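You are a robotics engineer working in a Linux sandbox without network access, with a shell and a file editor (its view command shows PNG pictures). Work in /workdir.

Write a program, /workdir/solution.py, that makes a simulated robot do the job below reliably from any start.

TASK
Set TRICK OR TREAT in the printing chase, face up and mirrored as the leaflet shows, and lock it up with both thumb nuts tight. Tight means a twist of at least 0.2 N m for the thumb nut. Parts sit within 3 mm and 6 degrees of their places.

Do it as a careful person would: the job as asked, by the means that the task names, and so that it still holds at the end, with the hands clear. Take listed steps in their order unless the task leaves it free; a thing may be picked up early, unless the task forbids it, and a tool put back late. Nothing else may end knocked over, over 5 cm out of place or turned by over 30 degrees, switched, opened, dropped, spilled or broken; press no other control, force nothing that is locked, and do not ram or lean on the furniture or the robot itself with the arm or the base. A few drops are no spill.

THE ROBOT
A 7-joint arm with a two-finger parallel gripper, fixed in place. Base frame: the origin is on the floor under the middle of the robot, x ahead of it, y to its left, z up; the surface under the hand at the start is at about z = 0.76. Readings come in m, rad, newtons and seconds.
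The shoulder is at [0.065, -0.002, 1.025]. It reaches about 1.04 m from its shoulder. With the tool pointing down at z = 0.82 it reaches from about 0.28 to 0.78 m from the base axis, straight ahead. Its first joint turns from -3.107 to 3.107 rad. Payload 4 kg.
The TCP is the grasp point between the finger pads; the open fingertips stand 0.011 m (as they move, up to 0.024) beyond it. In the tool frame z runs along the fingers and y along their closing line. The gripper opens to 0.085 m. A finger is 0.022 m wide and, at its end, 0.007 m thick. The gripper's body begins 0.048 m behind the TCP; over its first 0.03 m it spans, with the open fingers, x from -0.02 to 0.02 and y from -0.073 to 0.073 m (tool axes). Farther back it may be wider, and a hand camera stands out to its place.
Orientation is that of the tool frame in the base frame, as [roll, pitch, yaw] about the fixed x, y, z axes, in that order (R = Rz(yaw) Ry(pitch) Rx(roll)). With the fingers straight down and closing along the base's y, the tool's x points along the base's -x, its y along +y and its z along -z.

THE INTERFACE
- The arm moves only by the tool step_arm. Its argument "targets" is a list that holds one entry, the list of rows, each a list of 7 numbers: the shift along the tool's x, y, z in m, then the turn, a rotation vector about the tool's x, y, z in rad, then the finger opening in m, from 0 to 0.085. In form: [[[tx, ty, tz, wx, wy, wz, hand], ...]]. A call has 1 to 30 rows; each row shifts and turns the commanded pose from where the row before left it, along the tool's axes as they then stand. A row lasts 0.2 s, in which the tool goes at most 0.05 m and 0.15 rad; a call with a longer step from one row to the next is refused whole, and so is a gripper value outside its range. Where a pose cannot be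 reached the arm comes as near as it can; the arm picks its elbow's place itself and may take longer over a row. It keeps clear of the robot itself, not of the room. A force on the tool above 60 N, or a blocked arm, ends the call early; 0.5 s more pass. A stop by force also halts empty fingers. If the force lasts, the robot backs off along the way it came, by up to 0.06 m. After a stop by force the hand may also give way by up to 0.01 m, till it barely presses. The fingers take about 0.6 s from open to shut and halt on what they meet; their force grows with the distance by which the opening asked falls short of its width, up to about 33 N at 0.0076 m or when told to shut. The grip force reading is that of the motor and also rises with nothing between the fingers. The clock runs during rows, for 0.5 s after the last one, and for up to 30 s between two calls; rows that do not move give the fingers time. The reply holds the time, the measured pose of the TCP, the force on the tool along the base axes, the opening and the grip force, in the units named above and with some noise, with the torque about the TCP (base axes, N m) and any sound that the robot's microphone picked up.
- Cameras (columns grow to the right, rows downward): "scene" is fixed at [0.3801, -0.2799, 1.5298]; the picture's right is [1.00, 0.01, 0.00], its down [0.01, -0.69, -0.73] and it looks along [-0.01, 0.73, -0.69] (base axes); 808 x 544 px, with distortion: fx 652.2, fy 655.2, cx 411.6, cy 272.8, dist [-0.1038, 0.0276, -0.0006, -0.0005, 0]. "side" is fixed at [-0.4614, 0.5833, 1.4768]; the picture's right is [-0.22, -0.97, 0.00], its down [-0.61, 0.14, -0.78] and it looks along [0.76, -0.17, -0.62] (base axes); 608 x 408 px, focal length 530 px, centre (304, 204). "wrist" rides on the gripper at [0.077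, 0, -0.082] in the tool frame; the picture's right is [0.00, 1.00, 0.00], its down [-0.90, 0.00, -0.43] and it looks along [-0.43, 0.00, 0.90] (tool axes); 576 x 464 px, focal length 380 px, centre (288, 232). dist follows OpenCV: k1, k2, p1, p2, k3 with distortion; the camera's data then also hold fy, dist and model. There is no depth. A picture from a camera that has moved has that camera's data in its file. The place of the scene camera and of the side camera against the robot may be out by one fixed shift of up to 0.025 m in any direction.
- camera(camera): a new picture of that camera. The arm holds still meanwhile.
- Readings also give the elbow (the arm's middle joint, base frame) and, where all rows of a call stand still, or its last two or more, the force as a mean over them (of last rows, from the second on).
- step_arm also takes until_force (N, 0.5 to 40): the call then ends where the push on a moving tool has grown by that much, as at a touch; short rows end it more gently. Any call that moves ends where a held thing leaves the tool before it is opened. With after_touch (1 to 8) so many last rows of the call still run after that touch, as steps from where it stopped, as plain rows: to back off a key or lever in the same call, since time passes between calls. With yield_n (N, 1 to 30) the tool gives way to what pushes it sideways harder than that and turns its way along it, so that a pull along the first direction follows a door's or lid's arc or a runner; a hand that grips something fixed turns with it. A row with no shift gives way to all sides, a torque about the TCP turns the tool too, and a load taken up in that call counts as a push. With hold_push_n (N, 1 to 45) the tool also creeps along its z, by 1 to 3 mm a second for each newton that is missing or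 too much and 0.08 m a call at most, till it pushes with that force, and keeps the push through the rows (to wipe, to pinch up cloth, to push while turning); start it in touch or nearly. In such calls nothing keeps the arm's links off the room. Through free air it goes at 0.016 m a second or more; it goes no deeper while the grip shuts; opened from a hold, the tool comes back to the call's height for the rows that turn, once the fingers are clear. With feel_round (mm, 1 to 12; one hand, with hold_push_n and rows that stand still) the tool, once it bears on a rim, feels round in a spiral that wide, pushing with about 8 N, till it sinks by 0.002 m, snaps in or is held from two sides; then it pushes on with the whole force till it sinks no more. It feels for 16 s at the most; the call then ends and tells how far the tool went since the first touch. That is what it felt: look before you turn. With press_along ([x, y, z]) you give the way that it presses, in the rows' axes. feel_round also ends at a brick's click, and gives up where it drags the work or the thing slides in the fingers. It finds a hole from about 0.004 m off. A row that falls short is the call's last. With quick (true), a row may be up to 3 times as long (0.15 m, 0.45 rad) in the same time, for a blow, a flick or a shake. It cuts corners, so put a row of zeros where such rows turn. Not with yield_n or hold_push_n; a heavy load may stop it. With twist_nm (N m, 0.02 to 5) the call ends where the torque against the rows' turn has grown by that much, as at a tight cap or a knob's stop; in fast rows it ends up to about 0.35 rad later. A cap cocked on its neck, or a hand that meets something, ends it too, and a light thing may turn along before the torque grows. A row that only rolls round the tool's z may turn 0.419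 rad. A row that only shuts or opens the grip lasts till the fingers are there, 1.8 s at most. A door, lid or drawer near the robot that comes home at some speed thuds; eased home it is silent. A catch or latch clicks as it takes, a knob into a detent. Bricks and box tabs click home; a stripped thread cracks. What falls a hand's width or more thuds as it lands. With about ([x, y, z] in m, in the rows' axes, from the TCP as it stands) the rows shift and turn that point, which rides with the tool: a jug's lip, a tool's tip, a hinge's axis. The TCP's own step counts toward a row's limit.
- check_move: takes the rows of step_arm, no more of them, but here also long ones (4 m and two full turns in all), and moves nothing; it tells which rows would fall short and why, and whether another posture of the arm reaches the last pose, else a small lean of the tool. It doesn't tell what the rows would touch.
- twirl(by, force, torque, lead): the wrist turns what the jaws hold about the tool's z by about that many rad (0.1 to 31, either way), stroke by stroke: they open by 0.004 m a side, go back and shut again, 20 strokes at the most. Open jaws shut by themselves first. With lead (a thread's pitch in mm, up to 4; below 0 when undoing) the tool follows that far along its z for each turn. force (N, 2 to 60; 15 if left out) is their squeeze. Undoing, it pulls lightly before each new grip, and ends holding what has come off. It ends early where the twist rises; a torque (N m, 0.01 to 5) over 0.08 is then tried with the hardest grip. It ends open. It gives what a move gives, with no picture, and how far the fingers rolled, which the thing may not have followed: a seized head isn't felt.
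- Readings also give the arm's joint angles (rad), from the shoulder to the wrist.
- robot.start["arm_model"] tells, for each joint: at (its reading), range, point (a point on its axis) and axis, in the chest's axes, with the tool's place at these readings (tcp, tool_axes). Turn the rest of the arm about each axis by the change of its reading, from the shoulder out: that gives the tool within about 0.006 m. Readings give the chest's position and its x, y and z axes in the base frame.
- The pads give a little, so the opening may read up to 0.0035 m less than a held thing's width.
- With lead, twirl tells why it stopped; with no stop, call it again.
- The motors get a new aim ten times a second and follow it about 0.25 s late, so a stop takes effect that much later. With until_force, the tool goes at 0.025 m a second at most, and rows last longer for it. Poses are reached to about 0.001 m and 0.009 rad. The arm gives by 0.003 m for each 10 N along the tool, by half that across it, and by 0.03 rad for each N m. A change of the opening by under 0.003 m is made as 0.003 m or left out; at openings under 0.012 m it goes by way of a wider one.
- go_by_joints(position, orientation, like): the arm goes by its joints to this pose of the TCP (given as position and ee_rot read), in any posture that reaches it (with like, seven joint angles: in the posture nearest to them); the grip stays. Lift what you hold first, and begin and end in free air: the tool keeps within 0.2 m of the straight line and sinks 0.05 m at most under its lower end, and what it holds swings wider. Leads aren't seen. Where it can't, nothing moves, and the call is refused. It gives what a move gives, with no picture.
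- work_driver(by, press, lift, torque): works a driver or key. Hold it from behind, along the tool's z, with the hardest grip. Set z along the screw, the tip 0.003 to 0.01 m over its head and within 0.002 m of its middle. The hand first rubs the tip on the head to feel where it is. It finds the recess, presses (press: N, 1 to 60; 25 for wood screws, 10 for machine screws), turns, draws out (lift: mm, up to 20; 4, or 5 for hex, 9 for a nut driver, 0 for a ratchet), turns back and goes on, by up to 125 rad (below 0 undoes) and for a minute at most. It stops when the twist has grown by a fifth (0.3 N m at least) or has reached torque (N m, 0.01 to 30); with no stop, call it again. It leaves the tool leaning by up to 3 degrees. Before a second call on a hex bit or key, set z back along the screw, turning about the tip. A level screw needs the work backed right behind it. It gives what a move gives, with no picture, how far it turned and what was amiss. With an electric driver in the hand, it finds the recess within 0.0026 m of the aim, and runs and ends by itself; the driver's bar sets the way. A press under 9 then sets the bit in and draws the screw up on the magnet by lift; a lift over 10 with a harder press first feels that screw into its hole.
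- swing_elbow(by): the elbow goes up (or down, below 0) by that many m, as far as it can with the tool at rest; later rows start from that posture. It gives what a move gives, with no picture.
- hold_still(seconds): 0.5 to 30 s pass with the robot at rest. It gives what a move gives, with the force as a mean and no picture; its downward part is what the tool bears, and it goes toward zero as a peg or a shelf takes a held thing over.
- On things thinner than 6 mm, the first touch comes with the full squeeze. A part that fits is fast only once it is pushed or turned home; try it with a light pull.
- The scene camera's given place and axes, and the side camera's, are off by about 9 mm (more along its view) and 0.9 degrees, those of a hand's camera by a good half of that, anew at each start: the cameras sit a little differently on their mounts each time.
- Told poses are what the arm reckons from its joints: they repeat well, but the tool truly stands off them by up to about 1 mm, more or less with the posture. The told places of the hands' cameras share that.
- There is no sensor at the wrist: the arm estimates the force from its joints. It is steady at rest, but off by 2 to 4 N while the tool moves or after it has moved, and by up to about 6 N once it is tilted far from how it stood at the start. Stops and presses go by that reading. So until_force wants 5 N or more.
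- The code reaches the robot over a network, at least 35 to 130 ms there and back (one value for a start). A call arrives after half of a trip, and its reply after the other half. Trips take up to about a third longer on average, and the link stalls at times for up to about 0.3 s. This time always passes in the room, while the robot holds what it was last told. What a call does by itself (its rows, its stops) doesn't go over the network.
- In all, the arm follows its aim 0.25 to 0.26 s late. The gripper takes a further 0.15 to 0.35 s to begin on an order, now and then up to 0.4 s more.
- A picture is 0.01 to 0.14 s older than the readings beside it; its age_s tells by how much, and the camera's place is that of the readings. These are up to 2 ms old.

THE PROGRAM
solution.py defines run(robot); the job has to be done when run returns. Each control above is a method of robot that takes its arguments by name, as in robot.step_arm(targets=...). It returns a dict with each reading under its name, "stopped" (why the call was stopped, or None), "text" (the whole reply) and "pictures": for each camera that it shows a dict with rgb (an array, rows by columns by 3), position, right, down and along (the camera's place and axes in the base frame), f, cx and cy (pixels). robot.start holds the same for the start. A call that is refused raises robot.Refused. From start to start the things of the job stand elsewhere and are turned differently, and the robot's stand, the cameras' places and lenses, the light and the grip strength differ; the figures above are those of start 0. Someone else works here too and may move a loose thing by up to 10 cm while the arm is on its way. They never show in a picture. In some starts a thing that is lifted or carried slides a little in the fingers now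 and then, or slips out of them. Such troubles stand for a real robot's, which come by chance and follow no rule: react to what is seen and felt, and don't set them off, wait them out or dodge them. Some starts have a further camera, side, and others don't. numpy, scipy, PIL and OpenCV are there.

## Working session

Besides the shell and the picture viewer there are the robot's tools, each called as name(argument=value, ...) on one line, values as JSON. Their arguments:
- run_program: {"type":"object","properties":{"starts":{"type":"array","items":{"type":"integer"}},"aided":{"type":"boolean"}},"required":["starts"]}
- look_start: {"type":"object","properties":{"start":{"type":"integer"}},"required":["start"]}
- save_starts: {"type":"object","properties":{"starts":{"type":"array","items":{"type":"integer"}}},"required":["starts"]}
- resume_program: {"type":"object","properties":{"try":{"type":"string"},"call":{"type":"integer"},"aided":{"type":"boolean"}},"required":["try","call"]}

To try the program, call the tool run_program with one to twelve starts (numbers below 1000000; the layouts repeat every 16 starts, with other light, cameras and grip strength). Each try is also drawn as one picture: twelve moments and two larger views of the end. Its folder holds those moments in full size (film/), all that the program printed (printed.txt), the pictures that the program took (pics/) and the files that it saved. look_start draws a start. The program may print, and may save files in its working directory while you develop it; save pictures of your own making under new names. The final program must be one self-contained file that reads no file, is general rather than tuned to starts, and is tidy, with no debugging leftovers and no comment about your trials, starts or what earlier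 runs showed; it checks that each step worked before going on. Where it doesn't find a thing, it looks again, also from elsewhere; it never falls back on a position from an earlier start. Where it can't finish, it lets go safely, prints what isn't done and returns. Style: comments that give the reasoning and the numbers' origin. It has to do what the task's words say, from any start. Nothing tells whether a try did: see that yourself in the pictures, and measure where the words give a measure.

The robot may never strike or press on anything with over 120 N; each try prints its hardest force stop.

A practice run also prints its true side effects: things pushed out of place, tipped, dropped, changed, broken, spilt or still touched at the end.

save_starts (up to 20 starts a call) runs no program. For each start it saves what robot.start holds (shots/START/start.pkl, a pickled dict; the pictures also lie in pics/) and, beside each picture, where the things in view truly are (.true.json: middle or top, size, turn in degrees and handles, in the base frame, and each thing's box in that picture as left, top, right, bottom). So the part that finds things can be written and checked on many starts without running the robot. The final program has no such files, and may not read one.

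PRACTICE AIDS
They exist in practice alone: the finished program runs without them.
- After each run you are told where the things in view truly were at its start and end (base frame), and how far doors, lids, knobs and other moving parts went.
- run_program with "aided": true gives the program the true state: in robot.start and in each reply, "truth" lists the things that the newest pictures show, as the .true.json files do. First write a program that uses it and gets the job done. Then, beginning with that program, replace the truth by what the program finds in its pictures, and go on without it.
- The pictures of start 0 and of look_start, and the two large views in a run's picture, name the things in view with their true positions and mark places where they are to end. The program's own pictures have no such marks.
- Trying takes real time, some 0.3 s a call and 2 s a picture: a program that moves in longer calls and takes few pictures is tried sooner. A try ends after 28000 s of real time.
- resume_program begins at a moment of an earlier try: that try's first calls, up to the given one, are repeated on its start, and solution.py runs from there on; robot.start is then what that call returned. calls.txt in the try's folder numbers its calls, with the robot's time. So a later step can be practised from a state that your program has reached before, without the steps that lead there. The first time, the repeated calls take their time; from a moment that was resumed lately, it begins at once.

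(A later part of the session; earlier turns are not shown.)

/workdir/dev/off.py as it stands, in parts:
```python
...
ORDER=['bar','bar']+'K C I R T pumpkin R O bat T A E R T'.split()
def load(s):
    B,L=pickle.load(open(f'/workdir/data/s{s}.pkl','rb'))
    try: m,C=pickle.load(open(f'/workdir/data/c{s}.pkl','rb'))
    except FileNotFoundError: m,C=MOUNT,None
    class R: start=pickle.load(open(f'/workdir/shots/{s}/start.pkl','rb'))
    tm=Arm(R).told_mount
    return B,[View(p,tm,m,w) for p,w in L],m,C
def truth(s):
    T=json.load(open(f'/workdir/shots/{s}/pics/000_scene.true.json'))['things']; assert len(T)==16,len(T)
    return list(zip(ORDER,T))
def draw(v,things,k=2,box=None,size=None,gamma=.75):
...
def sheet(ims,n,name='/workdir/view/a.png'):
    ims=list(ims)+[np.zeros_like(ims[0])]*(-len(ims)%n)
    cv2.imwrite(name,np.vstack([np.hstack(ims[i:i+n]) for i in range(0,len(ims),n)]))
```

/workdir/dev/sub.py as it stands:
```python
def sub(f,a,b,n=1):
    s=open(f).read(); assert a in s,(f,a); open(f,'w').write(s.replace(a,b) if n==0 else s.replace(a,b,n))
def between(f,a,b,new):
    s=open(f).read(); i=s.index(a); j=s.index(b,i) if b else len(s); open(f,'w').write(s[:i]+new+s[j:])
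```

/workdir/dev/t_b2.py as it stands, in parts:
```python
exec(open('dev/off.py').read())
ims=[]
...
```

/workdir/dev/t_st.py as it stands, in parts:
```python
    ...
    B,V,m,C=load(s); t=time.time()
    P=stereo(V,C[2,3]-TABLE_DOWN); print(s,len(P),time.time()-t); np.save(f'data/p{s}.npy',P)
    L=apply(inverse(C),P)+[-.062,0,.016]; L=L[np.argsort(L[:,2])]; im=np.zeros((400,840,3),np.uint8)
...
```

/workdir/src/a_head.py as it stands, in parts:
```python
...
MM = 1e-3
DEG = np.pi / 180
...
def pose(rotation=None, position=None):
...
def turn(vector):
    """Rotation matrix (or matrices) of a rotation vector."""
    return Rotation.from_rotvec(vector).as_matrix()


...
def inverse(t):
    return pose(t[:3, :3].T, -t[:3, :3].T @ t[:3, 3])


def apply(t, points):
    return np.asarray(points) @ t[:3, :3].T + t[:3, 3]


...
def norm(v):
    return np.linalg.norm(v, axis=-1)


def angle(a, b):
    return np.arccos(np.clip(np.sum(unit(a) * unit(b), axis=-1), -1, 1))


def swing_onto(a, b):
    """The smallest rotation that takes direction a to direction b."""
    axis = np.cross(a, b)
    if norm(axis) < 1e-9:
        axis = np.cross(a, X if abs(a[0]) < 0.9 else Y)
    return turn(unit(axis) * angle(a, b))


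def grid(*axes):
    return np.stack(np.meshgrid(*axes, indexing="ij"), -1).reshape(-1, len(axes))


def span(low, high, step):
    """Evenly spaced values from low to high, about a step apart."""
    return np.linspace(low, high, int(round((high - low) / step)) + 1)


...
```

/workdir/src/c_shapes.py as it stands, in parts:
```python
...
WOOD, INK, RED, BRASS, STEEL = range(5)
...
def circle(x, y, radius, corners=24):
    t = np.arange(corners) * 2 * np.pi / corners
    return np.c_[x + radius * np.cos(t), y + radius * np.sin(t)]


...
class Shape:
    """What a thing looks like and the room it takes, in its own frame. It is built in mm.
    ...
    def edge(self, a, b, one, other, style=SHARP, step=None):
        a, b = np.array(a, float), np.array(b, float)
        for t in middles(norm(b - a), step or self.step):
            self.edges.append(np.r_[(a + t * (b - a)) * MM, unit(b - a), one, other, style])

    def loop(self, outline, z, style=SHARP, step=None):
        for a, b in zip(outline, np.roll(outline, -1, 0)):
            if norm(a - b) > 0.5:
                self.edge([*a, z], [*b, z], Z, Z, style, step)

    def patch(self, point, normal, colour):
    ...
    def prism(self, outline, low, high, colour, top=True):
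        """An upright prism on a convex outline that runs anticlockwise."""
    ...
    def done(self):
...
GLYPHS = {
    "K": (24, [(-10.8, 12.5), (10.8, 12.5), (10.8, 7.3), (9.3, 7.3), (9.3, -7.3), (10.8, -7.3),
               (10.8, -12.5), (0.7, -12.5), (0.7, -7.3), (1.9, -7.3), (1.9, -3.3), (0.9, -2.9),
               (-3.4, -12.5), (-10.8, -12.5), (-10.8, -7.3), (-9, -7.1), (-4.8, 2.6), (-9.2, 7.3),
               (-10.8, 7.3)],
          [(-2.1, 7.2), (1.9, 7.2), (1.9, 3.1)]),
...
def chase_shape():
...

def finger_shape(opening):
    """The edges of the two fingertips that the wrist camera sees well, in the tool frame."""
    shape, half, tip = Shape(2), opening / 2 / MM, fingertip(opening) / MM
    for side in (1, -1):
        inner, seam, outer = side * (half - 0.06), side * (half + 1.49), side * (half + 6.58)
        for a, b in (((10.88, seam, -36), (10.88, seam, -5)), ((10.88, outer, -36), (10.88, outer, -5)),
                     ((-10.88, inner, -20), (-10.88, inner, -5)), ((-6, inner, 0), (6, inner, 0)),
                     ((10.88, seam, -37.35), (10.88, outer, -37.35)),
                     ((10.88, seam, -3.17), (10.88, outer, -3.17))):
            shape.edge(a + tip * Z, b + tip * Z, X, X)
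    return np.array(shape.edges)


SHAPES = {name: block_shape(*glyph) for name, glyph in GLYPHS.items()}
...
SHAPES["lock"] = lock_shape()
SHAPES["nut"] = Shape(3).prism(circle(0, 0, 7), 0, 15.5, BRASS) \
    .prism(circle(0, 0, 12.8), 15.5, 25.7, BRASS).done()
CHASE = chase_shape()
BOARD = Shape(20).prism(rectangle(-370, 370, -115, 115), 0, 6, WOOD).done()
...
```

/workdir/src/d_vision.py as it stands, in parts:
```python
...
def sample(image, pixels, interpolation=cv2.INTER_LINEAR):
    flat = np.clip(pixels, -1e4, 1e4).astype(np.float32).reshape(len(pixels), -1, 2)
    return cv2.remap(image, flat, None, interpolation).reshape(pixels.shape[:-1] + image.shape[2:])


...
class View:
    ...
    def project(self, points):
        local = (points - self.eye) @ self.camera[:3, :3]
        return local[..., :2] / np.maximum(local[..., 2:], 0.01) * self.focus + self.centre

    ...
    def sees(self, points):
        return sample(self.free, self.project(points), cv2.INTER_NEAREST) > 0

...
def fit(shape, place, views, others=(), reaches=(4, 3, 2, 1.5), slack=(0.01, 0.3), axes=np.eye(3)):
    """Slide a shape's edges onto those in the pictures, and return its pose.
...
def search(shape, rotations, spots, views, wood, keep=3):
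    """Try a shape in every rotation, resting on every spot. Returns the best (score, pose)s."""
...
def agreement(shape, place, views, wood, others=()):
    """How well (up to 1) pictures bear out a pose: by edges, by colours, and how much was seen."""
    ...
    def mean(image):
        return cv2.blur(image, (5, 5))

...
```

```bash
cd /workdir && python3 - <<'E'
exec(open('dev/sub.py').read())
f='src/c_shapes.py'
between(f,'BOARD = Shape(20)',None,'''# The chase is fixed on a board. The board's frame has its origin under its middle, on the table.
BOARD_HALF, BOARD_TOP = np.array([370, 115]) * MM, 6 * MM
CHASE_ON_BOARD = pose(position=np.array([-64.4, 0, 16.2]) * MM)
''')
E
cat > src/f_parts.py <<'E'


# ---------------------------------------------------------------------------------- the parts

class Part:
    """A thing in a pose, and how well the pictures bore that out."""

    def __init__(self, name, place, merit=1.0):
        self.name, self.shape, self.place, self.merit = name, SHAPES[name], place, merit

    @property
    def middle(self):
        return apply(self.place, self.shape.middle)

    @property
    def lean(self):
        return angle(self.place[:3, 2], Z)

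    def gap(self, points):
        return self.shape.gap(apply(inverse(self.place), points))


def ground(board, points):
    """The height of the board or the table under points."""
    local = apply(inverse(board), points)
    return board[2, 3] + BOARD_TOP * (np.abs(local[..., :2]) < BOARD_HALF).all(-1)


@functools.cache
def rests(name, tipped):
    """Rotations in which a part may lie, the right way up or else tipped over.

    Each also comes leaning a little, as it would on the board's edge.
    """
    if name == "nut":
        slopes = (70, 90, 110, 165, 180) if tipped else (0, 15, 30)
        return np.array([turn(yaw * DEG * Z) @ turn(slope * DEG * X) for slope in slopes
                         for yaw in range(0, 360 if slope % 180 else 1, 15)])
    sides = [X, -X, Y, -Y, -Z] if tipped else [Z]
    if name == "bar":
        sides = [Y] if tipped else [Z]
    step, lean = (5, 5) if name in ("bar", "lock") else (12, 14)
    whole = 180 if name in ("bar", "lock", "I", "O") else 360
    leans = [np.eye(3)] + [turn(lean * DEG * turn(way * DEG * Z)[0]) for way in range(0, 360, 90)]
    return np.array([tilt @ turn(yaw * DEG * Z) @ swing_onto(side, Z)
                     for side in sides for tilt in leans for yaw in range(0, whole, step)])


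def nearest_views(views, spot, count):
    """The views that show a spot largest and with most room round it."""
    ring = spot + np.c_[circle(0, 0, 0.025, 8), np.zeros(8)]
    shares = np.array([view.sees(ring).mean() for view in views])
    order = np.argsort([-share ** 2 / norm(view.eye - spot) for share, view in zip(shares, views)])
    return [views[k] for k in order[:count] if shares[k] > 0.4]


def measured(name, place, views, wood, others, slack=(0.01, 0.3)):
    shape = SHAPES[name]
    place = fit(shape, place, views, others, slack=slack)
    edges, colours, seen = agreement(shape, place, views, wood, others)
    return Part(name, place, (0.7 * edges + 0.3 * colours) * min(1, seen / 0.25))


def identify(spot, names, views, wood, others, tipped):
    """The parts that a thing near a spot on the ground may be, likeliest first."""
    views = nearest_views(views, spot + 0.015 * Z, 4)
    guesses = []
    for name in names if views else ():
        shape = SHAPES[name]
        offsets = span(-0.7, 0.7, 0.07) * shape.radius
        found = search(shape, rests(name, tipped), spot + grid(offsets, offsets, [0]), views[:3], wood)
        guesses += [(score, name, place) for score, place in found]
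    guesses.sort(key=lambda guess: -guess[0])
    return sorted((measured(name, place, views, wood, others) for _, name, place in guesses[:8]),
                  key=lambda part: -part.merit)


def heaps(board, points):
    """Spots on the ground over which many surface points stand at a part's height, densest first."""
    height = points[:, 2] - ground(board, points)
    points = points[(height > 0.007) & (height < 0.04)]
    if len(points) < 10:
        return []
    flat = cKDTree(points[:, :2])
    density = flat.query_ball_point(points[:, :2], 0.012, return_length=True)
    spots = []
    while density.max() >= 15:
        spot = points[flat.query_ball_point(points[density.argmax(), :2], 0.014)].mean(0)
        spots.append((np.r_[spot[:2], ground(board, spot)], density.max()))
        density[flat.query_ball_point(spot[:2], 0.02) + [density.argmax()]] = 0
    return spots
E
cat > dev/t_id.py <<'E'
exec(open('dev/off.py').read())
def woodof(V,board):
    pts=apply(board,grid(span(-.35,.35,.01),span(-.1,.1,.01),[BOARD_TOP]))
    return np.median(np.vstack([sample(v.rgb,v.project(pts[v.sees(pts)])[None])[0] for v in V if v.sees(pts).any()]),0)
if __name__=='__main__':
  for s in map(int,sys.argv[1:]):
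    B,V,m,C=load(s); V=V[8:]; board=C@inverse(CHASE_ON_BOARD); wood=woodof(V,board)
    P=np.load(f'data/p{s}.npy'); L=apply(inverse(board),P)
    P=P[(CHASE.gap(apply(inverse(C),P))>.004)&(abs(L[:,0])<.5)&(L[:,1]<.2)&(L[:,1]>-.15)]
    T=truth(s); parts=[]; t0=time.time()
    for spot,d in heaps(board,P):
        if any(p.gap((spot+.012*Z)[None])[0]<.005 for p in parts): continue
        t=time.time()
        r=identify(spot,list(SHAPES),V,wood,[(CHASE,C)],False)
        tr=min(T,key=lambda x:norm(np.array(x[1]['centre'])[:2]-spot[:2])); dd=norm(np.array(tr[1]['centre'])[:2]-spot[:2])
        if not r: continue
        if r[0].merit>.55: parts.append(r[0])
        print(s,(apply(inverse(board),spot)[:2]*1e3).round(),d,tr[0] if dd<.02 else '-',tr[1]['tilt'] if dd<.02 else '',[(p.name,round(float(p.merit),2)) for p in r[:4]],round(r[0].lean/DEG),((r[0].middle-tr[1]['centre'])*1e3).round(1) if dd<.02 else '',round(time.time()-t,1))
    print(time.time()-t0)
E
python3 dev/t_id.py 0
```

```text
0 [-58. 167.] 1326 -  [('I', 0.46), ('T', 0.41), ('A', 0.38), ('I', 0.37)] 15  1.4
0 [170.  50.] 1320 R 0 [('R', 0.81), ('R', 0.73), ('A', 0.61), ('K', 0.58)] 1 [-0.3  0.5 -1.4] 1.2
0 [-152.  167.] 1193 -  [('lock', 0.37), ('bat', 0.31), ('bat', 0.3), ('bat', 0.3)] 1  1.2
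0 [-122.  -57.] 1135 O 0 [('O', 0.82), ('C', 0.65), ('R', 0.58), ('R', 0.58)] 1 [-0.7  0.5 -1.2] 1.2
0 [289. -45.] 1090 pumpkin 0 [('pumpkin', 0.8), ('pumpkin', 0.51), ('bat', 0.51), ('bat', 0.51)] 2 [-0.2 -0.  -1.3] 1.1
0 [-76. 166.] 1076 -  [('lock', 0.4), ('I', 0.4), ('I', 0.35), ('T', 0.35)] 4  1.2
0 [ 41. 166.] 1072 -  [('bat', 0.39), ('I', 0.37), ('T', 0.35), ('lock', 0.34)] 19  1.2
0 [-112.  166.] 1055 -  [('I', 0.44), ('I', 0.39), ('T', 0.36), ('A', 0.34)] 19  1.1
0 [-172.  166.] 988 -  [('lock', 0.38), ('T', 0.34), ('bat', 0.34), ('bat', 0.34)] 2  1.2
0 [ -2. 166.] 984 -  [('lock', 0.42), ('T', 0.37), ('O', 0.35), ('bat', 0.33)] 3  1.1
0 [226.  69.] 942 T 0 [('T', 0.85), ('T', 0.65), ('E', 0.57), ('I', 0.56)] 1 [ 0.5 -0.  -1.2] 1.1
0 [ 20. 166.] 900 -  [('lock', 0.42), ('I', 0.41), ('E', 0.41), ('C', 0.38)] 1  1.1
0 [-162.   -8.] 894 I 0 [('I', 0.84), ('E', 0.53), ('T', 0.49), ('E', 0.49)] 0 [ 0.3 -0.2 -1.4] 1.0
0 [328.  33.] 870 E 0 [('E', 0.8), ('T', 0.62), ('T', 0.62), ('I', 0.57)] 0 [-0.5  0.6 -0.8] 1.0
0 [  22. -104.] 849 T 0 [('T', 0.85), ('I', 0.66), ('T', 0.66), ('E', 0.59)] 1 [-0.7 -0.2 -1.4] 1.1
0 [-197.  -84.] 829 C 0 [('C', 0.81), ('O', 0.56), ('C', 0.55), ('E', 0.51)] 0 [ 0.1 -0.  -1.2] 1.2
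0 [-12. 127.] 817 K 14 [('K', 0.83), ('R', 0.68), ('I', 0.68), ('K', 0.68)] 14 [ 0.2 -0.2 -0.2] 1.1
0 [-40. 166.] 795 -  [('lock', 0.47), ('I', 0.45), ('A', 0.39), ('T', 0.39)] 4  1.2
0 [-406.   10.] 787 T 0 [('T', 0.93), ('T', 0.71), ('I', 0.64), ('E', 0.63)] 0 [ 0.1 -0.1 -1. ] 1.0
0 [180. 172.] 786 -  [('bat', 0.43), ('bat', 0.42), ('bat', 0.39), ('T', 0.33)] 17  1.1
0 [-338.   34.] 768 -  [('lock', 0.7), ('bat', 0.3), ('bat', 0.28), ('bat', 0.27)] 1  1.1
0 [-189.  167.] 768 -  [('lock', 0.39), ('bat', 0.36), ('T', 0.33), ('bat', 0.28)] 3  1.2
0 [199. 164.] 762 -  [('bat', 0.41), ('bat', 0.4), ('bat', 0.38), ('T', 0.35)] 17  1.1
0 [195. 183.] 694 -  [('bat', 0.4), ('bat', 0.39), ('bat', 0.36), ('pumpkin', 0.33)] 13  1.2
0 [-93. 119.] 630 -  [('nut', 0.82), ('nut', 0.69), ('nut', 0.63), ('lock', 0.27)] 1  1.2
0 [-199.   89.] 624 A 0 [('A', 0.83), ('T', 0.56), ('R', 0.52), ('I', 0.52)] 1 [ 0.4  0.1 -1. ] 1.2
0 [ 56. 167.] 618 -  [('lock', 0.42), ('bat', 0.4), ('bat', 0.35), ('T', 0.35)] 3  1.2
0 [ 97. 104.] 532 bat 0 [('bat', 0.85), ('bat', 0.68), ('bat', 0.48), ('pumpkin', 0.44)] 1 [ 0.5  0.9 -1.4] 1.1
0 [-133.  164.] 518 -  [('lock', 0.39), ('pumpkin', 0.34), ('bat', 0.32), ('bat', 0.31)] 2  1.2
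0 [164. 164.] 511 -  [('bat', 0.44), ('bat', 0.43), ('bat', 0.41), ('T', 0.35)] 15  1.2
0 [-20. 163.] 482 -  [('lock', 0.42), ('pumpkin', 0.35), ('bat', 0.33), ('T', 0.31)] 1  1.2
0 [-219.  165.] 465 -  [('K', 0.31), ('I', 0.31), ('bat', 0.31), ('R', 0.3)] 16  1.2
0 [322. 136.] 461 bar 4 [('bar', 0.9), ('R', 0.18), ('R', 0.18), ('E', 0.17)] 4 [-0.   0.2  1.6] 1.1
0 [211. 177.] 430 -  [('bat', 0.42), ('bat', 0.37), ('bat', 0.35), ('T', 0.35)] 3  1.1
0 [184. 153.] 395 -  [('bat', 0.41), ('bat', 0.41), ('bat', 0.4), ('T', 0.33)] 17  1.1
0 [-95. 162.] 390 -  [('I', 0.43), ('lock', 0.37), ('E', 0.36), ('T', 0.35)] 19  1.1
0 [112. 185.] 383 -  [('R', 0.32), ('I', 0.31), ('K', 0.31), ('R', 0.31)] 21  1.2
0 [166. 144.] 322 -  [('bat', 0.44), ('bat', 0.43), ('bat', 0.41), ('T', 0.33)] 14  1.1
0 [ -87. -115.] 311 R 19 [('R', 0.82), ('R', 0.75), ('A', 0.57), ('O', 0.56)] 19 [ 0.2  0.2 -1.1] 1.2
0 [178. 187.] 301 -  [('bat', 0.41), ('bat', 0.38), ('bat', 0.36), ('T', 0.32)] 6  1.2
0 [-79. 117.] 290 -  [('nut', 0.78), ('nut', 0.69), ('nut', 0.68), ('lock', 0.28)] 1  1.1
0 [-341.  148.] 282 -  [('R', 0.19), ('K', 0.17), ('K', 0.17), ('I', 0.17)] 15  1.3
0 [ 76. 166.] 280 -  [('bat', 0.38), ('R', 0.34), ('bat', 0.34), ('lock', 0.34)] 16  1.3
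0 [215. 160.] 279 -  [('bat', 0.39), ('bat', 0.38), ('bat', 0.37), ('T', 0.34)] 14  1.2
0 [207. 190.] 219 -  [('bat', 0.44), ('bat', 0.41), ('T', 0.41), ('bat', 0.4)] 9  0.9
0 [ 157. -109.] 218 -  [('nut', 0.66), ('nut', 0.64), ('nut', 0.49), ('K', 0.26)] 3  1.3
0 [118. 165.] 205 -  [('E', 0.37), ('I', 0.34), ('bat', 0.31), ('R', 0.31)] 0  1.2
0 [350. -88.] 205 -  [('bar', 0.83), ('lock', 0.3), ('bat', 0.22), ('bat', 0.22)] 3  1.1
0 [143. 157.] 152 -  [('bat', 0.43), ('bat', 0.41), ('bat', 0.37), ('T', 0.34)] 11  1.2
0 [-259. -134.] 149 R 21 [('R', 0.83), ('R', 0.76), ('K', 0.6), ('C', 0.59)] 21 [ 0.5  1.  -0.5] 1.2
0 [134. 177.] 147 -  [('bat', 0.37), ('bat', 0.36), ('bat', 0.35), ('T', 0.34)] 12  1.2
0 [229. 117.] 140 -  [('bat', 0.25), ('bat', 0.24), ('I', 0.21), ('R', 0.2)] 4  1.2
0 [173. 117.] 134 -  [('R', 0.22), ('E', 0.22), ('I', 0.21), ('R', 0.2)] 15  1.1
0 [229. 168.] 131 -  [('bat', 0.41), ('bat', 0.41), ('bat', 0.39), ('R', 0.37)] 13  1.2
0 [293. 117.] 130 -  [('bar', 0.9), ('bat', 0.22), ('bat', 0.2), ('R', 0.19)] 4  1.1
0 [267. 117.] 128 -  [('bat', 0.23), ('bat', 0.22), ('bat', 0.22), ('R', 0.19)] 18  1.1
0 [-48. 120.] 114 -  [('lock', 0.34), ('K', 0.27), ('R', 0.24), ('I', 0.24)] 11  1.1
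0 [ 19. 117.] 112 -  [('lock', 0.41), ('lock', 0.25), ('R', 0.2), ('K', 0.18)] 4  1.1
0 [210. 117.] 96 -  [('bat', 0.25), ('bat', 0.22), ('R', 0.2), ('R', 0.19)] 14  1.1
0 [ 148. -116.] 90 -  [('nut', 0.65), ('nut', 0.55), ('nut', 0.49), ('R', 0.29)] 8  1.2
0 [128. 150.] 85 -  [('bat', 0.32), ('bat', 0.3), ('bat', 0.29), ('T', 0.28)] 2  1.2
0 [-181.  114.] 84 -  [('lock', 0.37), ('K', 0.24), ('I', 0.24), ('R', 0.24)] 2  1.1
0 [ -36. -108.] 83 -  [('lock', 0.4), ('lock', 0.31), ('bat', 0.27), ('lock', 0.27)] 4  1.2
0 [153. 117.] 83 -  [('K', 0.21), ('R', 0.21), ('R', 0.2), ('I', 0.2)] 2  1.1
0 [132. 118.] 82 -  [('R', 0.24), ('R', 0.23), ('I', 0.22), ('R', 0.22)] 5  1.1
0 [-62. 177.] 81 -  [('lock', 0.44), ('I', 0.43), ('T', 0.4), ('A', 0.39)] 2  1.2
0 [-162.  117.] 75 -  [('lock', 0.37), ('bat', 0.21), ('R', 0.19), ('R', 0.19)] 3  1.1
0 [-128.  117.] 74 -  [('lock', 0.26), ('A', 0.19), ('R', 0.19), ('R', 0.19)] 5  1.2
0 [222. 187.] 71 -  [('bat', 0.42), ('bat', 0.41), ('bat', 0.4), ('R', 0.37)] 15  0.8
0 [-358.  144.] 69 -  [('lock', 0.23), ('lock', 0.22), ('I', 0.15), ('R', 0.15)] 11  1.2
0 [-81.  63.] 69 -  [('lock', 0.43), ('lock', 0.28), ('lock', 0.25), ('I', 0.21)] 8  1.2
0 [143. 190.] 68 -  [('bat', 0.48), ('bat', 0.47), ('pumpkin', 0.39), ('T', 0.35)] 14  1.2
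0 [368.  14.] 67 -  [('bar', 0.59), ('bat', 0.27), ('bat', 0.27), ('bat', 0.22)] 3  1.1
0 [373.  33.] 64 -  [('bar', 0.27), ('bat', 0.24), ('bat', 0.23), ('bat', 0.23)] 5  1.1
0 [373.  58.] 57 -  [('bat', 0.23), ('bat', 0.22), ('bat', 0.21), ('T', 0.2)] 15  1.1
0 [-425.  143.] 55 -  [('lock', 0.5), ('lock', 0.31), ('lock', 0.3), ('I', 0.19)] 8  1.2
0 [-363.   28.] 48 -  [('lock', 0.48), ('bat', 0.29), ('bat', 0.29), ('bat', 0.28)] 2  1.1
0 [323.  52.] 47 E 0 [('E', 0.8), ('T', 0.62), ('T', 0.62), ('I', 0.56)] 0 [-0.5  0.6 -0.8] 1.1
0 [371.  -6.] 43 -  [('bar', 0.82), ('R', 0.18), ('K', 0.18), ('R', 0.16)] 3  1.1
0 [372. -30.] 42 -  [('bar', 0.83), ('R', 0.19), ('R', 0.17), ('K', 0.17)] 3  1.1
0 [-384.  143.] 40 -  [('lock', 0.49), ('lock', 0.31), ('lock', 0.29), ('I', 0.17)] 5  1.2
0 [371. -73.] 39 -  [('bar', 0.83), ('R', 0.19), ('R', 0.19), ('I', 0.18)] 3  1.2
0 [-270.  117.] 39 -  [('I', 0.18), ('bat', 0.17), ('R', 0.16), ('bat', 0.16)] 13  1.2
0 [ 79. 187.] 39 -  [('R', 0.33), ('R', 0.33), ('R', 0.32), ('K', 0.3)] 10  1.3
0 [-366.    9.] 38 -  [('lock', 0.72), ('bat', 0.25), ('bat', 0.24), ('bat', 0.23)] 2  1.1
0 [-81.  40.] 38 -  [('lock', 0.34), ('lock', 0.34), ('lock', 0.31), ('bat', 0.2)] 7  1.2
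0 [373. -52.] 36 -  [('bar', 0.83), ('I', 0.19), ('R', 0.18), ('R', 0.16)] 3  1.1
0 [-298.  117.] 35 -  [('I', 0.18), ('R', 0.18), ('bat', 0.17), ('R', 0.17)] 13  1.3
0 [-125. -116.] 31 -  [('I', 0.29), ('R', 0.26), ('E', 0.24), ('A', 0.23)] 9  1.3
0 [-334.  117.] 30 -  [('bat', 0.21), ('bat', 0.19), ('bat', 0.19), ('I', 0.17)] 13  1.2
0 [-372.   44.] 28 -  [('bat', 0.3), ('lock', 0.3), ('bat', 0.27), ('bat', 0.25)] 12  1.1
0 [-338.  163.] 27 -  [('lock', 0.27), ('R', 0.23), ('R', 0.22), ('lock', 0.22)] 8  1.2
0 [ 5. 88.] 26 -  [('lock', 0.34), ('lock', 0.34), ('lock', 0.32), ('bat', 0.25)] 10  1.3
0 [-142. -116.] 25 -  [('I', 0.24), ('E', 0.23), ('R', 0.23), ('R', 0.22)] 1  1.2
0 [ 64. 116.] 25 -  [('I', 0.25), ('I', 0.25), ('R', 0.25), ('R', 0.25)] 12  1.2
0 [  89. -116.] 24 -  [('bat', 0.18), ('E', 0.18), ('A', 0.16), ('E', 0.16)] 3  1.3
0 [-370. -112.] 23 -  [('I', 0.35), ('bat', 0.31), ('T', 0.22), ('R', 0.21)] 19  1.2
0 [-244.  117.] 23 -  [('bat', 0.21), ('bat', 0.21), ('I', 0.18), ('R', 0.17)] 6  1.2
0 [ 372. -107.] 22 -  [('bar', 0.45), ('R', 0.25), ('E', 0.24), ('R', 0.22)] 3  0.8
0 [-372.   61.] 21 -  [('lock', 0.28), ('bat', 0.25), ('bat', 0.25), ('bat', 0.25)] 9  1.0
0 [ 229. -116.] 21 -  [('R', 0.19), ('I', 0.19), ('E', 0.18), ('E', 0.17)] 18  1.2
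0 [-350.  117.] 20 -  [('R', 0.22), ('bat', 0.21), ('bat', 0.21), ('bat', 0.19)] 23  1.2
0 [  57. -117.] 17 -  [('I', 0.24), ('lock', 0.23), ('E', 0.18), ('A', 0.17)] 17  1.3
0 [ 108. -115.] 17 -  [('R', 0.26), ('E', 0.23), ('E', 0.23), ('R', 0.23)] 18  1.2
0 [ 248. -116.] 17 -  [('bat', 0.24), ('bat', 0.23), ('R', 0.22), ('R', 0.22)] 6  1.2
0 [ 271. -116.] 17 -  [('R', 0.27), ('R', 0.26), ('I', 0.25), ('A', 0.25)] 13  1.2
0 [ 199. -116.] 16 -  [('I', 0.21), ('R', 0.2), ('R', 0.19), ('E', 0.19)] 18  1.2
0 [  -6. -117.] 15 -  [('lock', 0.36), ('lock', 0.34), ('bat', 0.3), ('T', 0.29)] 17  1.2
0 [-82.   3.] 15 -  [('lock', 0.38), ('lock', 0.36), ('lock', 0.3), ('bat', 0.21)] 13  1.2
126.73577427864075
```

```bash
cd /workdir && python3 - <<'E'
exec(open('dev/sub.py').read())
f='src/f_parts.py'
sub(f,"spots.append((np.r_[spot[:2], ground(board, spot)], density.max()))","spots.append(np.r_[spot[:2], ground(board, spot)])")
sub(f,'''    def gap(self, points):
        return self.shape.gap(apply(inverse(self.place), points))
''','''    def gap(self, points):
        return self.shape.gap(apply(inverse(self.place), points))

    def covers(self, spot):
        return self.gap(spot + span(0, 0.03, 0.005)[:, None] * Z).min() < 0.006
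''')
sub(f,'''    shape = SHAPES[name]
    place = fit(''','''    shape, others = SHAPES[name], [(other.shape, other.place) for other in others]
    place = fit(''')
sub(f,'''        found = search(shape, rests(name, tipped), spot + grid(offsets, offsets, [0]), views[:3], wood)
        guesses += [(score, name, place) for score, place in found]
''','''        for rotations in [rests(name, False), rests(name, True)][:1 + tipped]:
            found = search(shape, rotations, spot + grid(offsets, offsets, [0]), views[:3], wood)
            guesses += [(score, name, place) for score, place in found]
''')
open(f,'a').write('''

def find(names, spots, views, wood, known):
    """Find as many of the named parts as the pictures show near these spots.

    True fits have a merit of 0.65 to 0.9, and fits to other things one of 0.5 at most. The clear
    cases go first, which leaves few names to try in every tipped pose.
    """
    names, found, doubtful = list(names), [], []

    def accept(part):
        if part.name in names and all(p.gap(part.middle[None]) > 0.003 for p in known + found):
            names.remove(part.name)
            found.append(part)

    for tipped, spot in itertools.product((False, True), spots):
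        if names and not any(part.covers(spot) for part in known + found):
            for part in identify(spot, sorted(set(names)), views, wood, known + found, tipped)[:1]:
                if part.merit > 0.74:
                    accept(part)
                elif tipped and part.merit > 0.54:
                    doubtful.append(part)
    for part in sorted(doubtful, key=lambda part: -part.merit):
        accept(part)
    return found
''')
sub('src/c_shapes.py','CHASE = chase_shape()','CHASE = SHAPES["chase"] = chase_shape()')
E
cat > dev/t_id.py <<'E'
exec(open('dev/off.py').read())
def woodof(V,board):
    pts=apply(board,grid(span(-.35,.35,.01),span(-.1,.1,.01),[BOARD_TOP]))
    return np.median(np.vstack([sample(v.rgb,v.project(pts[v.sees(pts)])[None])[0] for v in V if v.sees(pts).any()]),0)
ALL=ORDER+['lock','nut','nut']
if __name__=='__main__':
  for s in map(int,sys.argv[1:]):
    B,V,m,C=load(s); V=V[8:]; board=C@inverse(CHASE_ON_BOARD); wood=woodof(V,board)
    P=np.load(f'data/p{s}.npy'); L=apply(inverse(board),P)
    P=P[(abs(L[:,0])<.5)&(L[:,1]<.2)&(L[:,1]>-.15)]
    T=truth(s); t0=time.time()
    parts=find(ALL,heaps(board,P),V,wood,[Part('chase',C)])
    pickle.dump([(p.name,p.place,p.merit) for p in parts],open(f'data/f{s}.pkl','wb'))
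    miss=list(ALL); out=[]
    for p in parts:
        miss.remove(p.name)
        if p.name in('nut','lock'): out.append(f'{p.name}:{p.merit:.2f}/{p.lean/DEG:.0f}'); continue
        n,tr=min(T,key=lambda x:norm(np.array(x[1]['centre'])-p.middle)); d=norm(tr['centre']-p.middle)
        yaw=Rotation.from_matrix(p.place[:3,:3]).as_euler('xyz',True)[2]; per=180 if n in('I','O','bar') else 360
        dy=(yaw-tr['yaw']+per/2)%per-per/2
        if n!=p.name or d>.003 or abs(dy)>4 or abs(p.lean/DEG-tr['tilt'])>3 or p.merit<.74: out.append(f'[{p.name}({n}) {p.merit:.2f} d{d*1e3:.1f} yaw{dy:.0f} lean{p.lean/DEG:.0f}({tr["tilt"]})]')
    print(s,'%.0fs'%(time.time()-t0),'missing',miss,*out,flush=True)
E
export OMP_NUM_THREADS=1; (python3 dev/t_id.py 0 1 2 3 4 5 6 7 > /tmp/a.txt 2>&1 &) ; timeout 570 python3 dev/t_id.py 8 9 10 11 12 13 14 15 > /tmp/b.txt 2>&1; cat /tmp/a.txt /tmp/b.txt
```

```text
0 195s missing [] nut:0.82/1 lock:0.72/2 nut:0.66/3
1 141s missing [] [C(C) 0.76 d3.1 yaw-2 lean14(16)] nut:0.83/4 lock:0.79/176 [R(R) 0.73 d2.5 yaw1 lean1(0)] nut:0.71/2
2 66s missing [] lock:0.74/0 [bar(bar) 0.77 d3.6 yaw-0 lean9(11)] nut:0.82/1 nut:0.67/4
3 49s missing [] lock:0.76/5 [T(T) 0.91 d3.3 yaw0 lean1(0)] nut:0.83/3 nut:0.61/28
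4 111s missing [] lock:0.74/1 [A(A) 0.78 d0.7 yaw73 lean95(19)] nut:0.68/2 [R(R) 0.66 d1.1 yaw0 lean20(20)] nut:0.64/29 [I(bar) 0.63 d126.2 yaw58 lean87(0)]
8 236s missing [] [C(C) 0.80 d2.7 yaw-0 lean3(0)] [R(R) 0.75 d3.2 yaw0 lean0(0)] [I(I) 0.76 d3.1 yaw-1 lean1(0)] [T(T) 0.75 d3.1 yaw1 lean1(0)] lock:0.72/179 [R(R) 0.70 d2.9 yaw-0 lean1(0)] nut:0.66/2 nut:0.59/6
9 92s missing [] [pumpkin(pumpkin) 0.76 d3.1 yaw-0 lean1(0)] [A(A) 0.78 d3.2 yaw-1 lean2(0)] [R(R) 0.81 d3.1 yaw0 lean1(0)] lock:0.77/1 [E(E) 0.86 d3.2 yaw-1 lean1(0)] [C(C) 0.85 d0.5 yaw44 lean90(90)] nut:0.74/6 [R(R) 0.73 d3.2 yaw-0 lean0(0)] nut:0.63/67
10 141s missing ['nut'] [T(T) 0.89 d1.5 yaw13 lean89(90)] lock:0.72/0 nut:0.69/6
```

```bash
cd /workdir && pkill -f t_id.py; cat /tmp/a.txt | tail -n +6; cat > dev/t_show.py <<'E'
exec(open('dev/off.py').read())
ims=[]
for a in sys.argv[1:]:
    s,n=a.split(':'); s=int(s); B,V,m,C=load(s); V=V[8:]
    F=pickle.load(open(f'data/f{s}.pkl','rb'))
    T=truth(s); E=[]
    for name,pl,me in F:
        p=Part(name,pl)
        if name not in('nut','lock'):
            tr=min(T,key=lambda x:norm(np.array(x[1]['centre'])-p.middle))[1]; E.append(apply(pl,[0,0,.0075 if name=='bar' else .01165])-tr['centre'])
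        if name==n:
            vs=nearest_views(V,p.middle,3); vs+=vs[:1]*(3-len(vs))
            ims+=[draw(v,[(p.shape,pl)],size=200) for v in vs]
    print(s,np.median(E,0)*1e3,np.std(E,0)*1e3)
sheet(ims,6)
E
rm -f view/a.png; python3 dev/t_show.py 4:A 4:I 4:nut 3:nut 9:nut 10:nut 8:nut 9:C
```

```text
4 [ 0.911  0.654 -0.6  ] [ 2.009 30.186  1.909]
4 [ 0.911  0.654 -0.6  ] [ 2.009 30.186  1.909]
4 [ 0.911  0.654 -0.6  ] [ 2.009 30.186  1.909]
3 [-0.797 -0.192 -1.19 ] [0.359 0.432 0.502]
9 [ 1.167  0.309 -1.258] [0.332 0.592 0.7  ]
10 [-0.409  0.129  0.34 ] [0.559 0.49  0.498]
8 [-0.177 -0.404 -1.586] [0.484 0.314 0.584]
9 [ 1.167  0.309 -1.258] [0.332 0.592 0.7  ]
```

View /workdir/view/a.png

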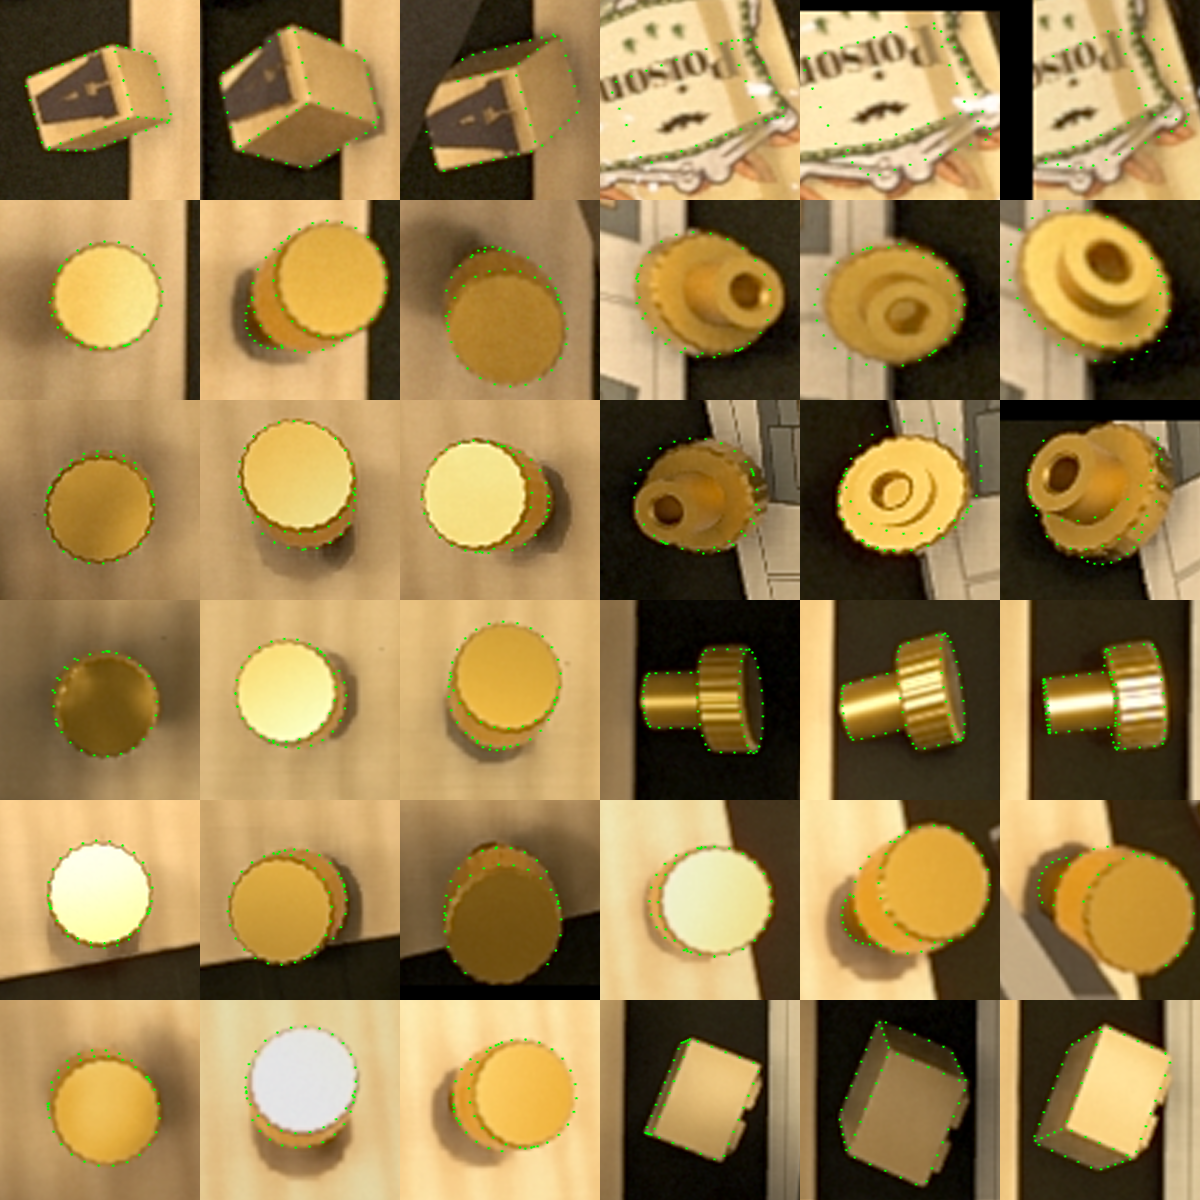

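```bash
cd /workdir && python3 - <<'E'
exec(open('dev/sub.py').read())
f='src/c_shapes.py'
sub(f,'''    def loop(self, outline, z, style=SHARP, step=None):
        for a, b in zip(outline, np.roll(outline, -1, 0)):
            if norm(a - b) > 0.5:
                self.edge([*a, z], [*b, z], Z, Z, style, step)
''','''    def loop(self, outline, z, style=SHARP, step=None, facing=Z):
        for a, b in zip(outline, np.roll(outline, -1, 0)):
            if norm(a - b) > 0.5:
                self.edge([*a, z], [*b, z], facing, facing, style, step)
''')
sub(f,'''def finger_shape(''','''def nut_shape():
    shape = Shape(3).prism(circle(0, 0, 7), 0, 15.5, BRASS)
    shape.loop(circle(0, 0, 3.3, 18), 0, facing=-Z)
    return shape.prism(circle(0, 0, 12.8), 15.5, 25.7, BRASS).done()


def finger_shape(''')
between(f,'SHAPES["nut"] =','CHASE =','SHAPES["nut"] = nut_shape()\n')
sub('src/f_parts.py','(70, 90, 110, 165, 180) if tipped else (0, 15, 30)','(55, 70, 90, 110, 135, 150, 165, 180) if tipped else (0, 15, 30)')
E
cat > dev/t_prof.py <<'E'
exec(open('dev/t_id.py').read().split("if __name__")[0])
import cProfile,pstats
s=4;B,V,m,C=load(s); V=V[8:]; board=C@inverse(CHASE_ON_BOARD); wood=woodof(V,board)
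P=np.load(f'data/p{s}.npy'); H=np.array(heaps(board,P))
for n,tr in truth(s):
    if n in 'AI':
        d=norm(H[:,:2]-tr['centre'][:2]); print(n,tr,apply(inverse(board),tr['centre']),d.min(),d.argmin(),len(nearest_views(V,H[d.argmin()],9)))
        pr=cProfile.Profile(); pr.enable()
        r=identify(H[d.argmin()],list(GLYPHS)+['bar','nut','lock'],V,wood,[Part('chase',C)],False)
        pr.disable()
        vs=nearest_views(V,H[d.argmin()],4)
        print([(p.name,round(float(p.merit),2),round(p.lean/DEG),np.round(agreement(p.shape,p.place,vs,wood),2)) for p in r[:4]])
pstats.Stats(pr).sort_stats('tottime').print_stats(10)
E
OMP_NUM_THREADS=1 python3 dev/t_prof.py | cut -c1-250 | grep -v '^$'
```

```text
I {'name': 'wood letter block', 'centre': [0.34, 0.557, 0.772], 'size': [0.014, 0.03, 0.023], 'yaw': 105.0, 'tilt': 0, 'foot_top_z': [0.76, 0.783], 'box': [321, 159, 336, 171]} [-0.423  0.109  0.012] 0.06719102133306949 176 4
[('bat', 0.23, 15, array([0.15, 0.44, 2.97])), ('bat', 0.21, 16, array([0.12, 0.41, 3.17])), ('R', 0.2, 2, array([0.17, 0.26, 2.48])), ('bat', 0.19, 7, array([0.09, 0.44, 2.94]))]
A {'name': 'wood letter block', 'centre': [0.601, 0.313, 0.776], 'size': [0.021, 0.03, 0.023], 'yaw': -28.0, 'tilt': 19, 'foot_top_z': [0.76, 0.793], 'box': [413, 238, 434, 257]} [-0.066  0.12   0.016] 0.0055764153923767825 2 4
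[('A', 0.7, 18, array([0.65, 0.82, 3.05])), ('R', 0.5, 18, array([0.48, 0.55, 3.02])), ('R', 0.48, 18, array([0.46, 0.53, 3.02])), ('A', 0.48, 17, array([0.47, 0.5 , 2.98]))]
         109943 function calls (109527 primitive calls) in 1.185 seconds
   Ordered by: internal time
   List reduced from 264 to 10 due to restriction <10>
   ncalls  tottime  percall  cumtime  percall filename:lineno(function)
       13    0.376    0.029    1.062    0.082 /workdir/src/d_vision.py:225(search)
       39    0.201    0.005    0.201    0.005 {built-in method scipy.sparse._sparsetools.csr_matvecs}
     5070    0.191    0.000    0.191    0.000 {method 'reduce' of 'numpy.ufunc' objects}
      656    0.051    0.000    0.051    0.000 /workdir/src/d_vision.py:34(project)
       39    0.045    0.001    0.045    0.001 {built-in method scipy.sparse._sparsetools.csr_sort_indices}
       78    0.044    0.001    0.116    0.001 /workdir/src/c_shapes.py:96(hides)
      135    0.027    0.000    0.199    0.001 /workdir/src/c_shapes.py:108(shows)
      160    0.022    0.000    0.063    0.000 /workdir/src/d_vision.py:52(misses)
       71    0.016    0.000    0.025    0.000 /workdir/src/d_vision.py:188(colours_of)
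       78    0.014    0.000    0.014    0.000 /workdir/src/e_bench.py:94(carried)
```

```bash
cd /workdir && cat > src/f_parts.py <<'E'


# ---------------------------------------------------------------------------------- the parts

class Part:
    """A thing in a pose, and how well the pictures bore that out."""

    def __init__(self, name, place, merit=1.0):
        self.name, self.shape, self.place, self.merit = name, SHAPES[name], place, merit

    @property
    def middle(self):
        return apply(self.place, self.shape.middle)

    @property
    def lean(self):
        return angle(self.place[:3, 2], Z)

    def gap(self, points):
        return self.shape.gap(apply(inverse(self.place), points))

    def covers(self, spot):
        return self.gap(spot + span(0, 0.03, 0.005)[:, None] * Z).min() < 0.006


@functools.cache
def rests(name, tipped):
    """Rotations in which a part may lie, the right way up or else tipped over.

    Each also comes leaning a little, as it would on the board's edge.
    """
    if name == "nut":                                  # from above, it's alike either way up
        return np.array([turn(yaw * DEG * Z) @ turn(slope * DEG * X) for slope in range(0, 181, 15)
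                         for yaw in range(0, 360 if slope % 180 else 1, 18)])
    sides = [Z] if not tipped else [Y] if name == "bar" else [X, -X, Y, -Y, -Z]
    step, lean = (5, 5) if name in ("bar", "lock") else (12, 15)
    whole = 180 if name in ("bar", "lock", "I", "O") else 360
    leans = [np.eye(3)] + [turn(lean * DEG * turn(way * DEG * Z)[0]) for way in range(0, 360, 90)]
    return np.array([tilt @ turn(yaw * DEG * Z) @ swing_onto(side, Z)
                     for side in sides for tilt in leans for yaw in range(0, whole, step)])


def nearest_views(views, spot, count):
    """The views that show a spot largest and with most room round it."""
    ring = spot + np.c_[circle(0, 0, 0.025, 8), np.zeros(8)]
    shares = np.array([view.sees(ring).mean() for view in views])
    order = np.argsort([-share ** 2 / norm(view.eye - spot) for share, view in zip(shares, views)])
    return [views[k] for k in order[:count] if shares[k] > 0.4]


class Finder:
    """Finds parts on and round the board.

    A true fit has a merit of 0.6 to 0.9, and a fit to some other thing one of 0.5 at most.
    """

    def __init__(self, board, views):
        self.board = board
        spots = apply(board, grid(span(-0.35, 0.35, 0.01), span(-0.1, 0.1, 0.01), [BOARD_TOP]))
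        self.wood = np.median(np.vstack([sample(v.rgb, v.project(spots))[v.sees(spots)]
                                         for v in views]), axis=0)

    def ground(self, points):
        """The height of the board or the table under points."""
        local = apply(inverse(self.board), points)
        return self.board[2, 3] + BOARD_TOP * (np.abs(local[..., :2]) < BOARD_HALF).all(-1)

    def heaps(self, points):
        """Spots over which many surface points stand at a part's height, densest first."""
        height = points[:, 2] - self.ground(points)
        points = points[(height > 0.007) & (height < 0.04)]
        flat, spots = cKDTree(points[:, :2]), []
        density = flat.query_ball_point(points[:, :2], 0.012, return_length=True)
        while density.max(initial=0) >= 15:
            spot = points[flat.query_ball_point(points[density.argmax(), :2], 0.014)].mean(0)
            spots.append(np.r_[spot[:2], self.ground(spot)])
            density[flat.query_ball_point(spot[:2], 0.02) + [density.argmax()]] = 0
        return spots

    def measure(self, name, place, views, others, **options):
        """Fit a part, starting from a pose that is nearly right."""
        shape, others = SHAPES[name], [(other.shape, other.place) for other in others]
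        place = fit(shape, place, views, others, **options)
        edges, colours, seen = agreement(shape, place, views, self.wood, others)
        corners = apply(place, shape.corners)
        sunk = (self.ground(corners) - corners[:, 2]).max()
        return Part(name, place, (0.6 * edges + 0.4 * colours) * min(1, seen / 0.25)
                    - np.clip(50 * (sunk - 0.0045), 0, 0.5))

    def identify(self, spot, names, views, others, tipped, wide=0.0):
        """The likeliest part, of some names, for a thing near a spot on the ground."""
        views = nearest_views(views, spot + 0.015 * Z, 4)
        guesses = []
        for name in sorted(set(names)) if views else ():
            shape = SHAPES[name]
            reach = 0.7 * shape.radius + wide
            offsets = span(-reach, reach, 0.07 * shape.radius)
            for kind in (False, True) if tipped and name != "nut" else (False,):
                guesses += [(score, name, place) for score, place in search(
                    shape, rests(name, kind), spot + grid(offsets, offsets, [0]), views[:3], self.wood)]
        guesses.sort(key=lambda guess: -guess[0])
        parts = [self.measure(name, place, views, others) for _, name, place in guesses[:8]]
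        # With its face out of sight a block has fewer edges to match, which flatters it.
        return max(parts, key=lambda part: part.merit - 0.05 * (part.lean > 1), default=None)

    def find(self, names, spots, views, known):
        """Find as many of the named parts as the pictures show near these spots.

        The clear cases go first, which leaves few names to try in every tipped pose.
        """
        names, found, doubtful = list(names), [], []

        def accept(part):
            if part.name in names and all(p.gap(part.middle) > 0.003 for p in known + found):
                names.remove(part.name)
                found.append(part)

        for tipped, spot in itertools.product((False, True), spots):
            if names and not any(part.covers(spot) for part in known + found):
                part = self.identify(spot, names, views, known + found, tipped)
                if part and part.merit > 0.64 + 0.08 * tipped:
                    accept(part)
                elif part and part.merit > 0.54 and tipped:
                    doubtful.append(part)
        for part in sorted(doubtful, key=lambda part: -part.merit):
            accept(part)
        return found
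E
cat > dev/t_id.py <<'E'
exec(open('dev/off.py').read())
ALL=ORDER+['lock','nut','nut']
if __name__=='__main__':
  for s in map(int,sys.argv[1:]):
    B,V,m,C=load(s); V=V[8:]; board=C@inverse(CHASE_ON_BOARD); F=Finder(board,V)
    P=np.load(f'data/p{s}.npy'); L=apply(inverse(board),P)
    P=P[(abs(L[:,0])<.5)&(L[:,1]<.2)&(L[:,1]>-.15)]
    T=truth(s); t0=time.time()
    parts=F.find(ALL,F.heaps(P),V,[Part('chase',C)])
    pickle.dump([(p.name,p.place,p.merit) for p in parts],open(f'data/f{s}.pkl','wb'))
    miss=list(ALL); out=[]
    for p in parts:
        miss.remove(p.name)
        if p.name in('nut','lock'): out.append(f'{p.name}:{p.merit:.2f}/{p.lean/DEG:.0f}'); continue
        n,tr=min(T,key=lambda x:norm(np.array(x[1]['centre'])-p.middle)); d=norm(tr['centre']-p.middle)
        yaw=Rotation.from_matrix(p.place[:3,:3]).as_euler('xyz',True)[2]; per=180 if n in('I','O','bar') else 360
        dy=(yaw-tr['yaw']+per/2)%per-per/2
        if n!=p.name or d>.004 or abs(dy)>4 or abs(p.lean/DEG-tr['tilt'])>3 or p.merit<.7: out.append(f'[{p.name}({n}) {p.merit:.2f} d{d*1e3:.1f} yaw{dy:.0f} lean{p.lean/DEG:.0f}({tr["tilt"]})]')
    print(s,'%.0fs'%(time.time()-t0),'missing',miss,*out,flush=True)
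E
export OMP_NUM_THREADS=1 OPENCV_FOR_THREADS_NUM=1; (python3 dev/t_id.py 0 1 2 3 4 5 6 7 > /tmp/a.txt 2>&1 &) ; timeout 570 python3 dev/t_id.py 8 9 10 11 12 13 14 15 > /tmp/b.txt 2>&1; cat /tmp/a.txt /tmp/b.txt
```

```text
0 42s missing [] lock:0.73/1 nut:0.83/3 nut:0.64/1
1 51s missing [] [R(R) 0.70 d2.4 yaw1 lean1(0)] lock:0.74/4 nut:0.85/4 nut:0.70/2
2 41s missing [] lock:0.76/0 nut:0.84/1 nut:0.64/4
3 34s missing [] lock:0.78/5 nut:0.64/43 nut:0.87/3
4 54s missing [] lock:0.77/1 nut:0.75/43 [R(R) 0.67 d1.0 yaw-0 lean19(20)] nut:0.67/2 [I(bat) 0.69 d112.7 yaw-145 lean81(20)]
5 89s missing ['nut'] [pumpkin(pumpkin) 0.69 d3.0 yaw-0 lean1(0)] lock:0.68/2 nut:0.64/2 [bar(bar) 0.68 d3.1 yaw1 lean4(0)] [E(E) 0.67 d3.2 yaw0 lean0(0)] [bar(bar) 0.66 d5.3 yaw-1 lean2(0)]
6 90s missing [] lock:0.70/0 [T(T) 0.90 d0.8 yaw-158 lean90(90)] nut:0.61/4 nut:0.57/2
7 99s missing [] [bar(bar) 0.74 d20.3 yaw-0 lean1(0)] lock:0.65/3 nut:0.66/179 nut:0.63/179
8 97s missing [] [C(C) 0.82 d2.7 yaw-0 lean3(0)] [R(R) 0.68 d2.9 yaw-0 lean1(0)] lock:0.71/1 nut:0.61/2 nut:0.57/6
9 97s missing [] lock:0.79/1 nut:0.75/6 [C(C) 0.86 d0.5 yaw44 lean90(90)] nut:0.63/66
10 90s missing ['nut'] lock:0.74/0 [T(T) 0.90 d1.5 yaw-167 lean89(90)] nut:0.62/5
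11 26s missing [] lock:0.68/0 nut:0.72/3 [bar(bar) 0.72 d7.8 yaw0 lean0(0)] nut:0.64/4
12 135s missing ['nut'] lock:0.76/2 nut:0.69/10 [T(T) 0.90 d0.8 yaw-114 lean90(90)] [R(T) 0.72 d39.7 yaw37 lean164(90)] [O(T) 0.67 d68.6 yaw-115 lean89(90)]
13 49s missing [] lock:0.73/0 nut:0.64/4 [bar(bar) 0.74 d6.7 yaw-0 lean8(8)] nut:0.79/2 [T(T) 0.87 d1.6 yaw77 lean90(90)]
```

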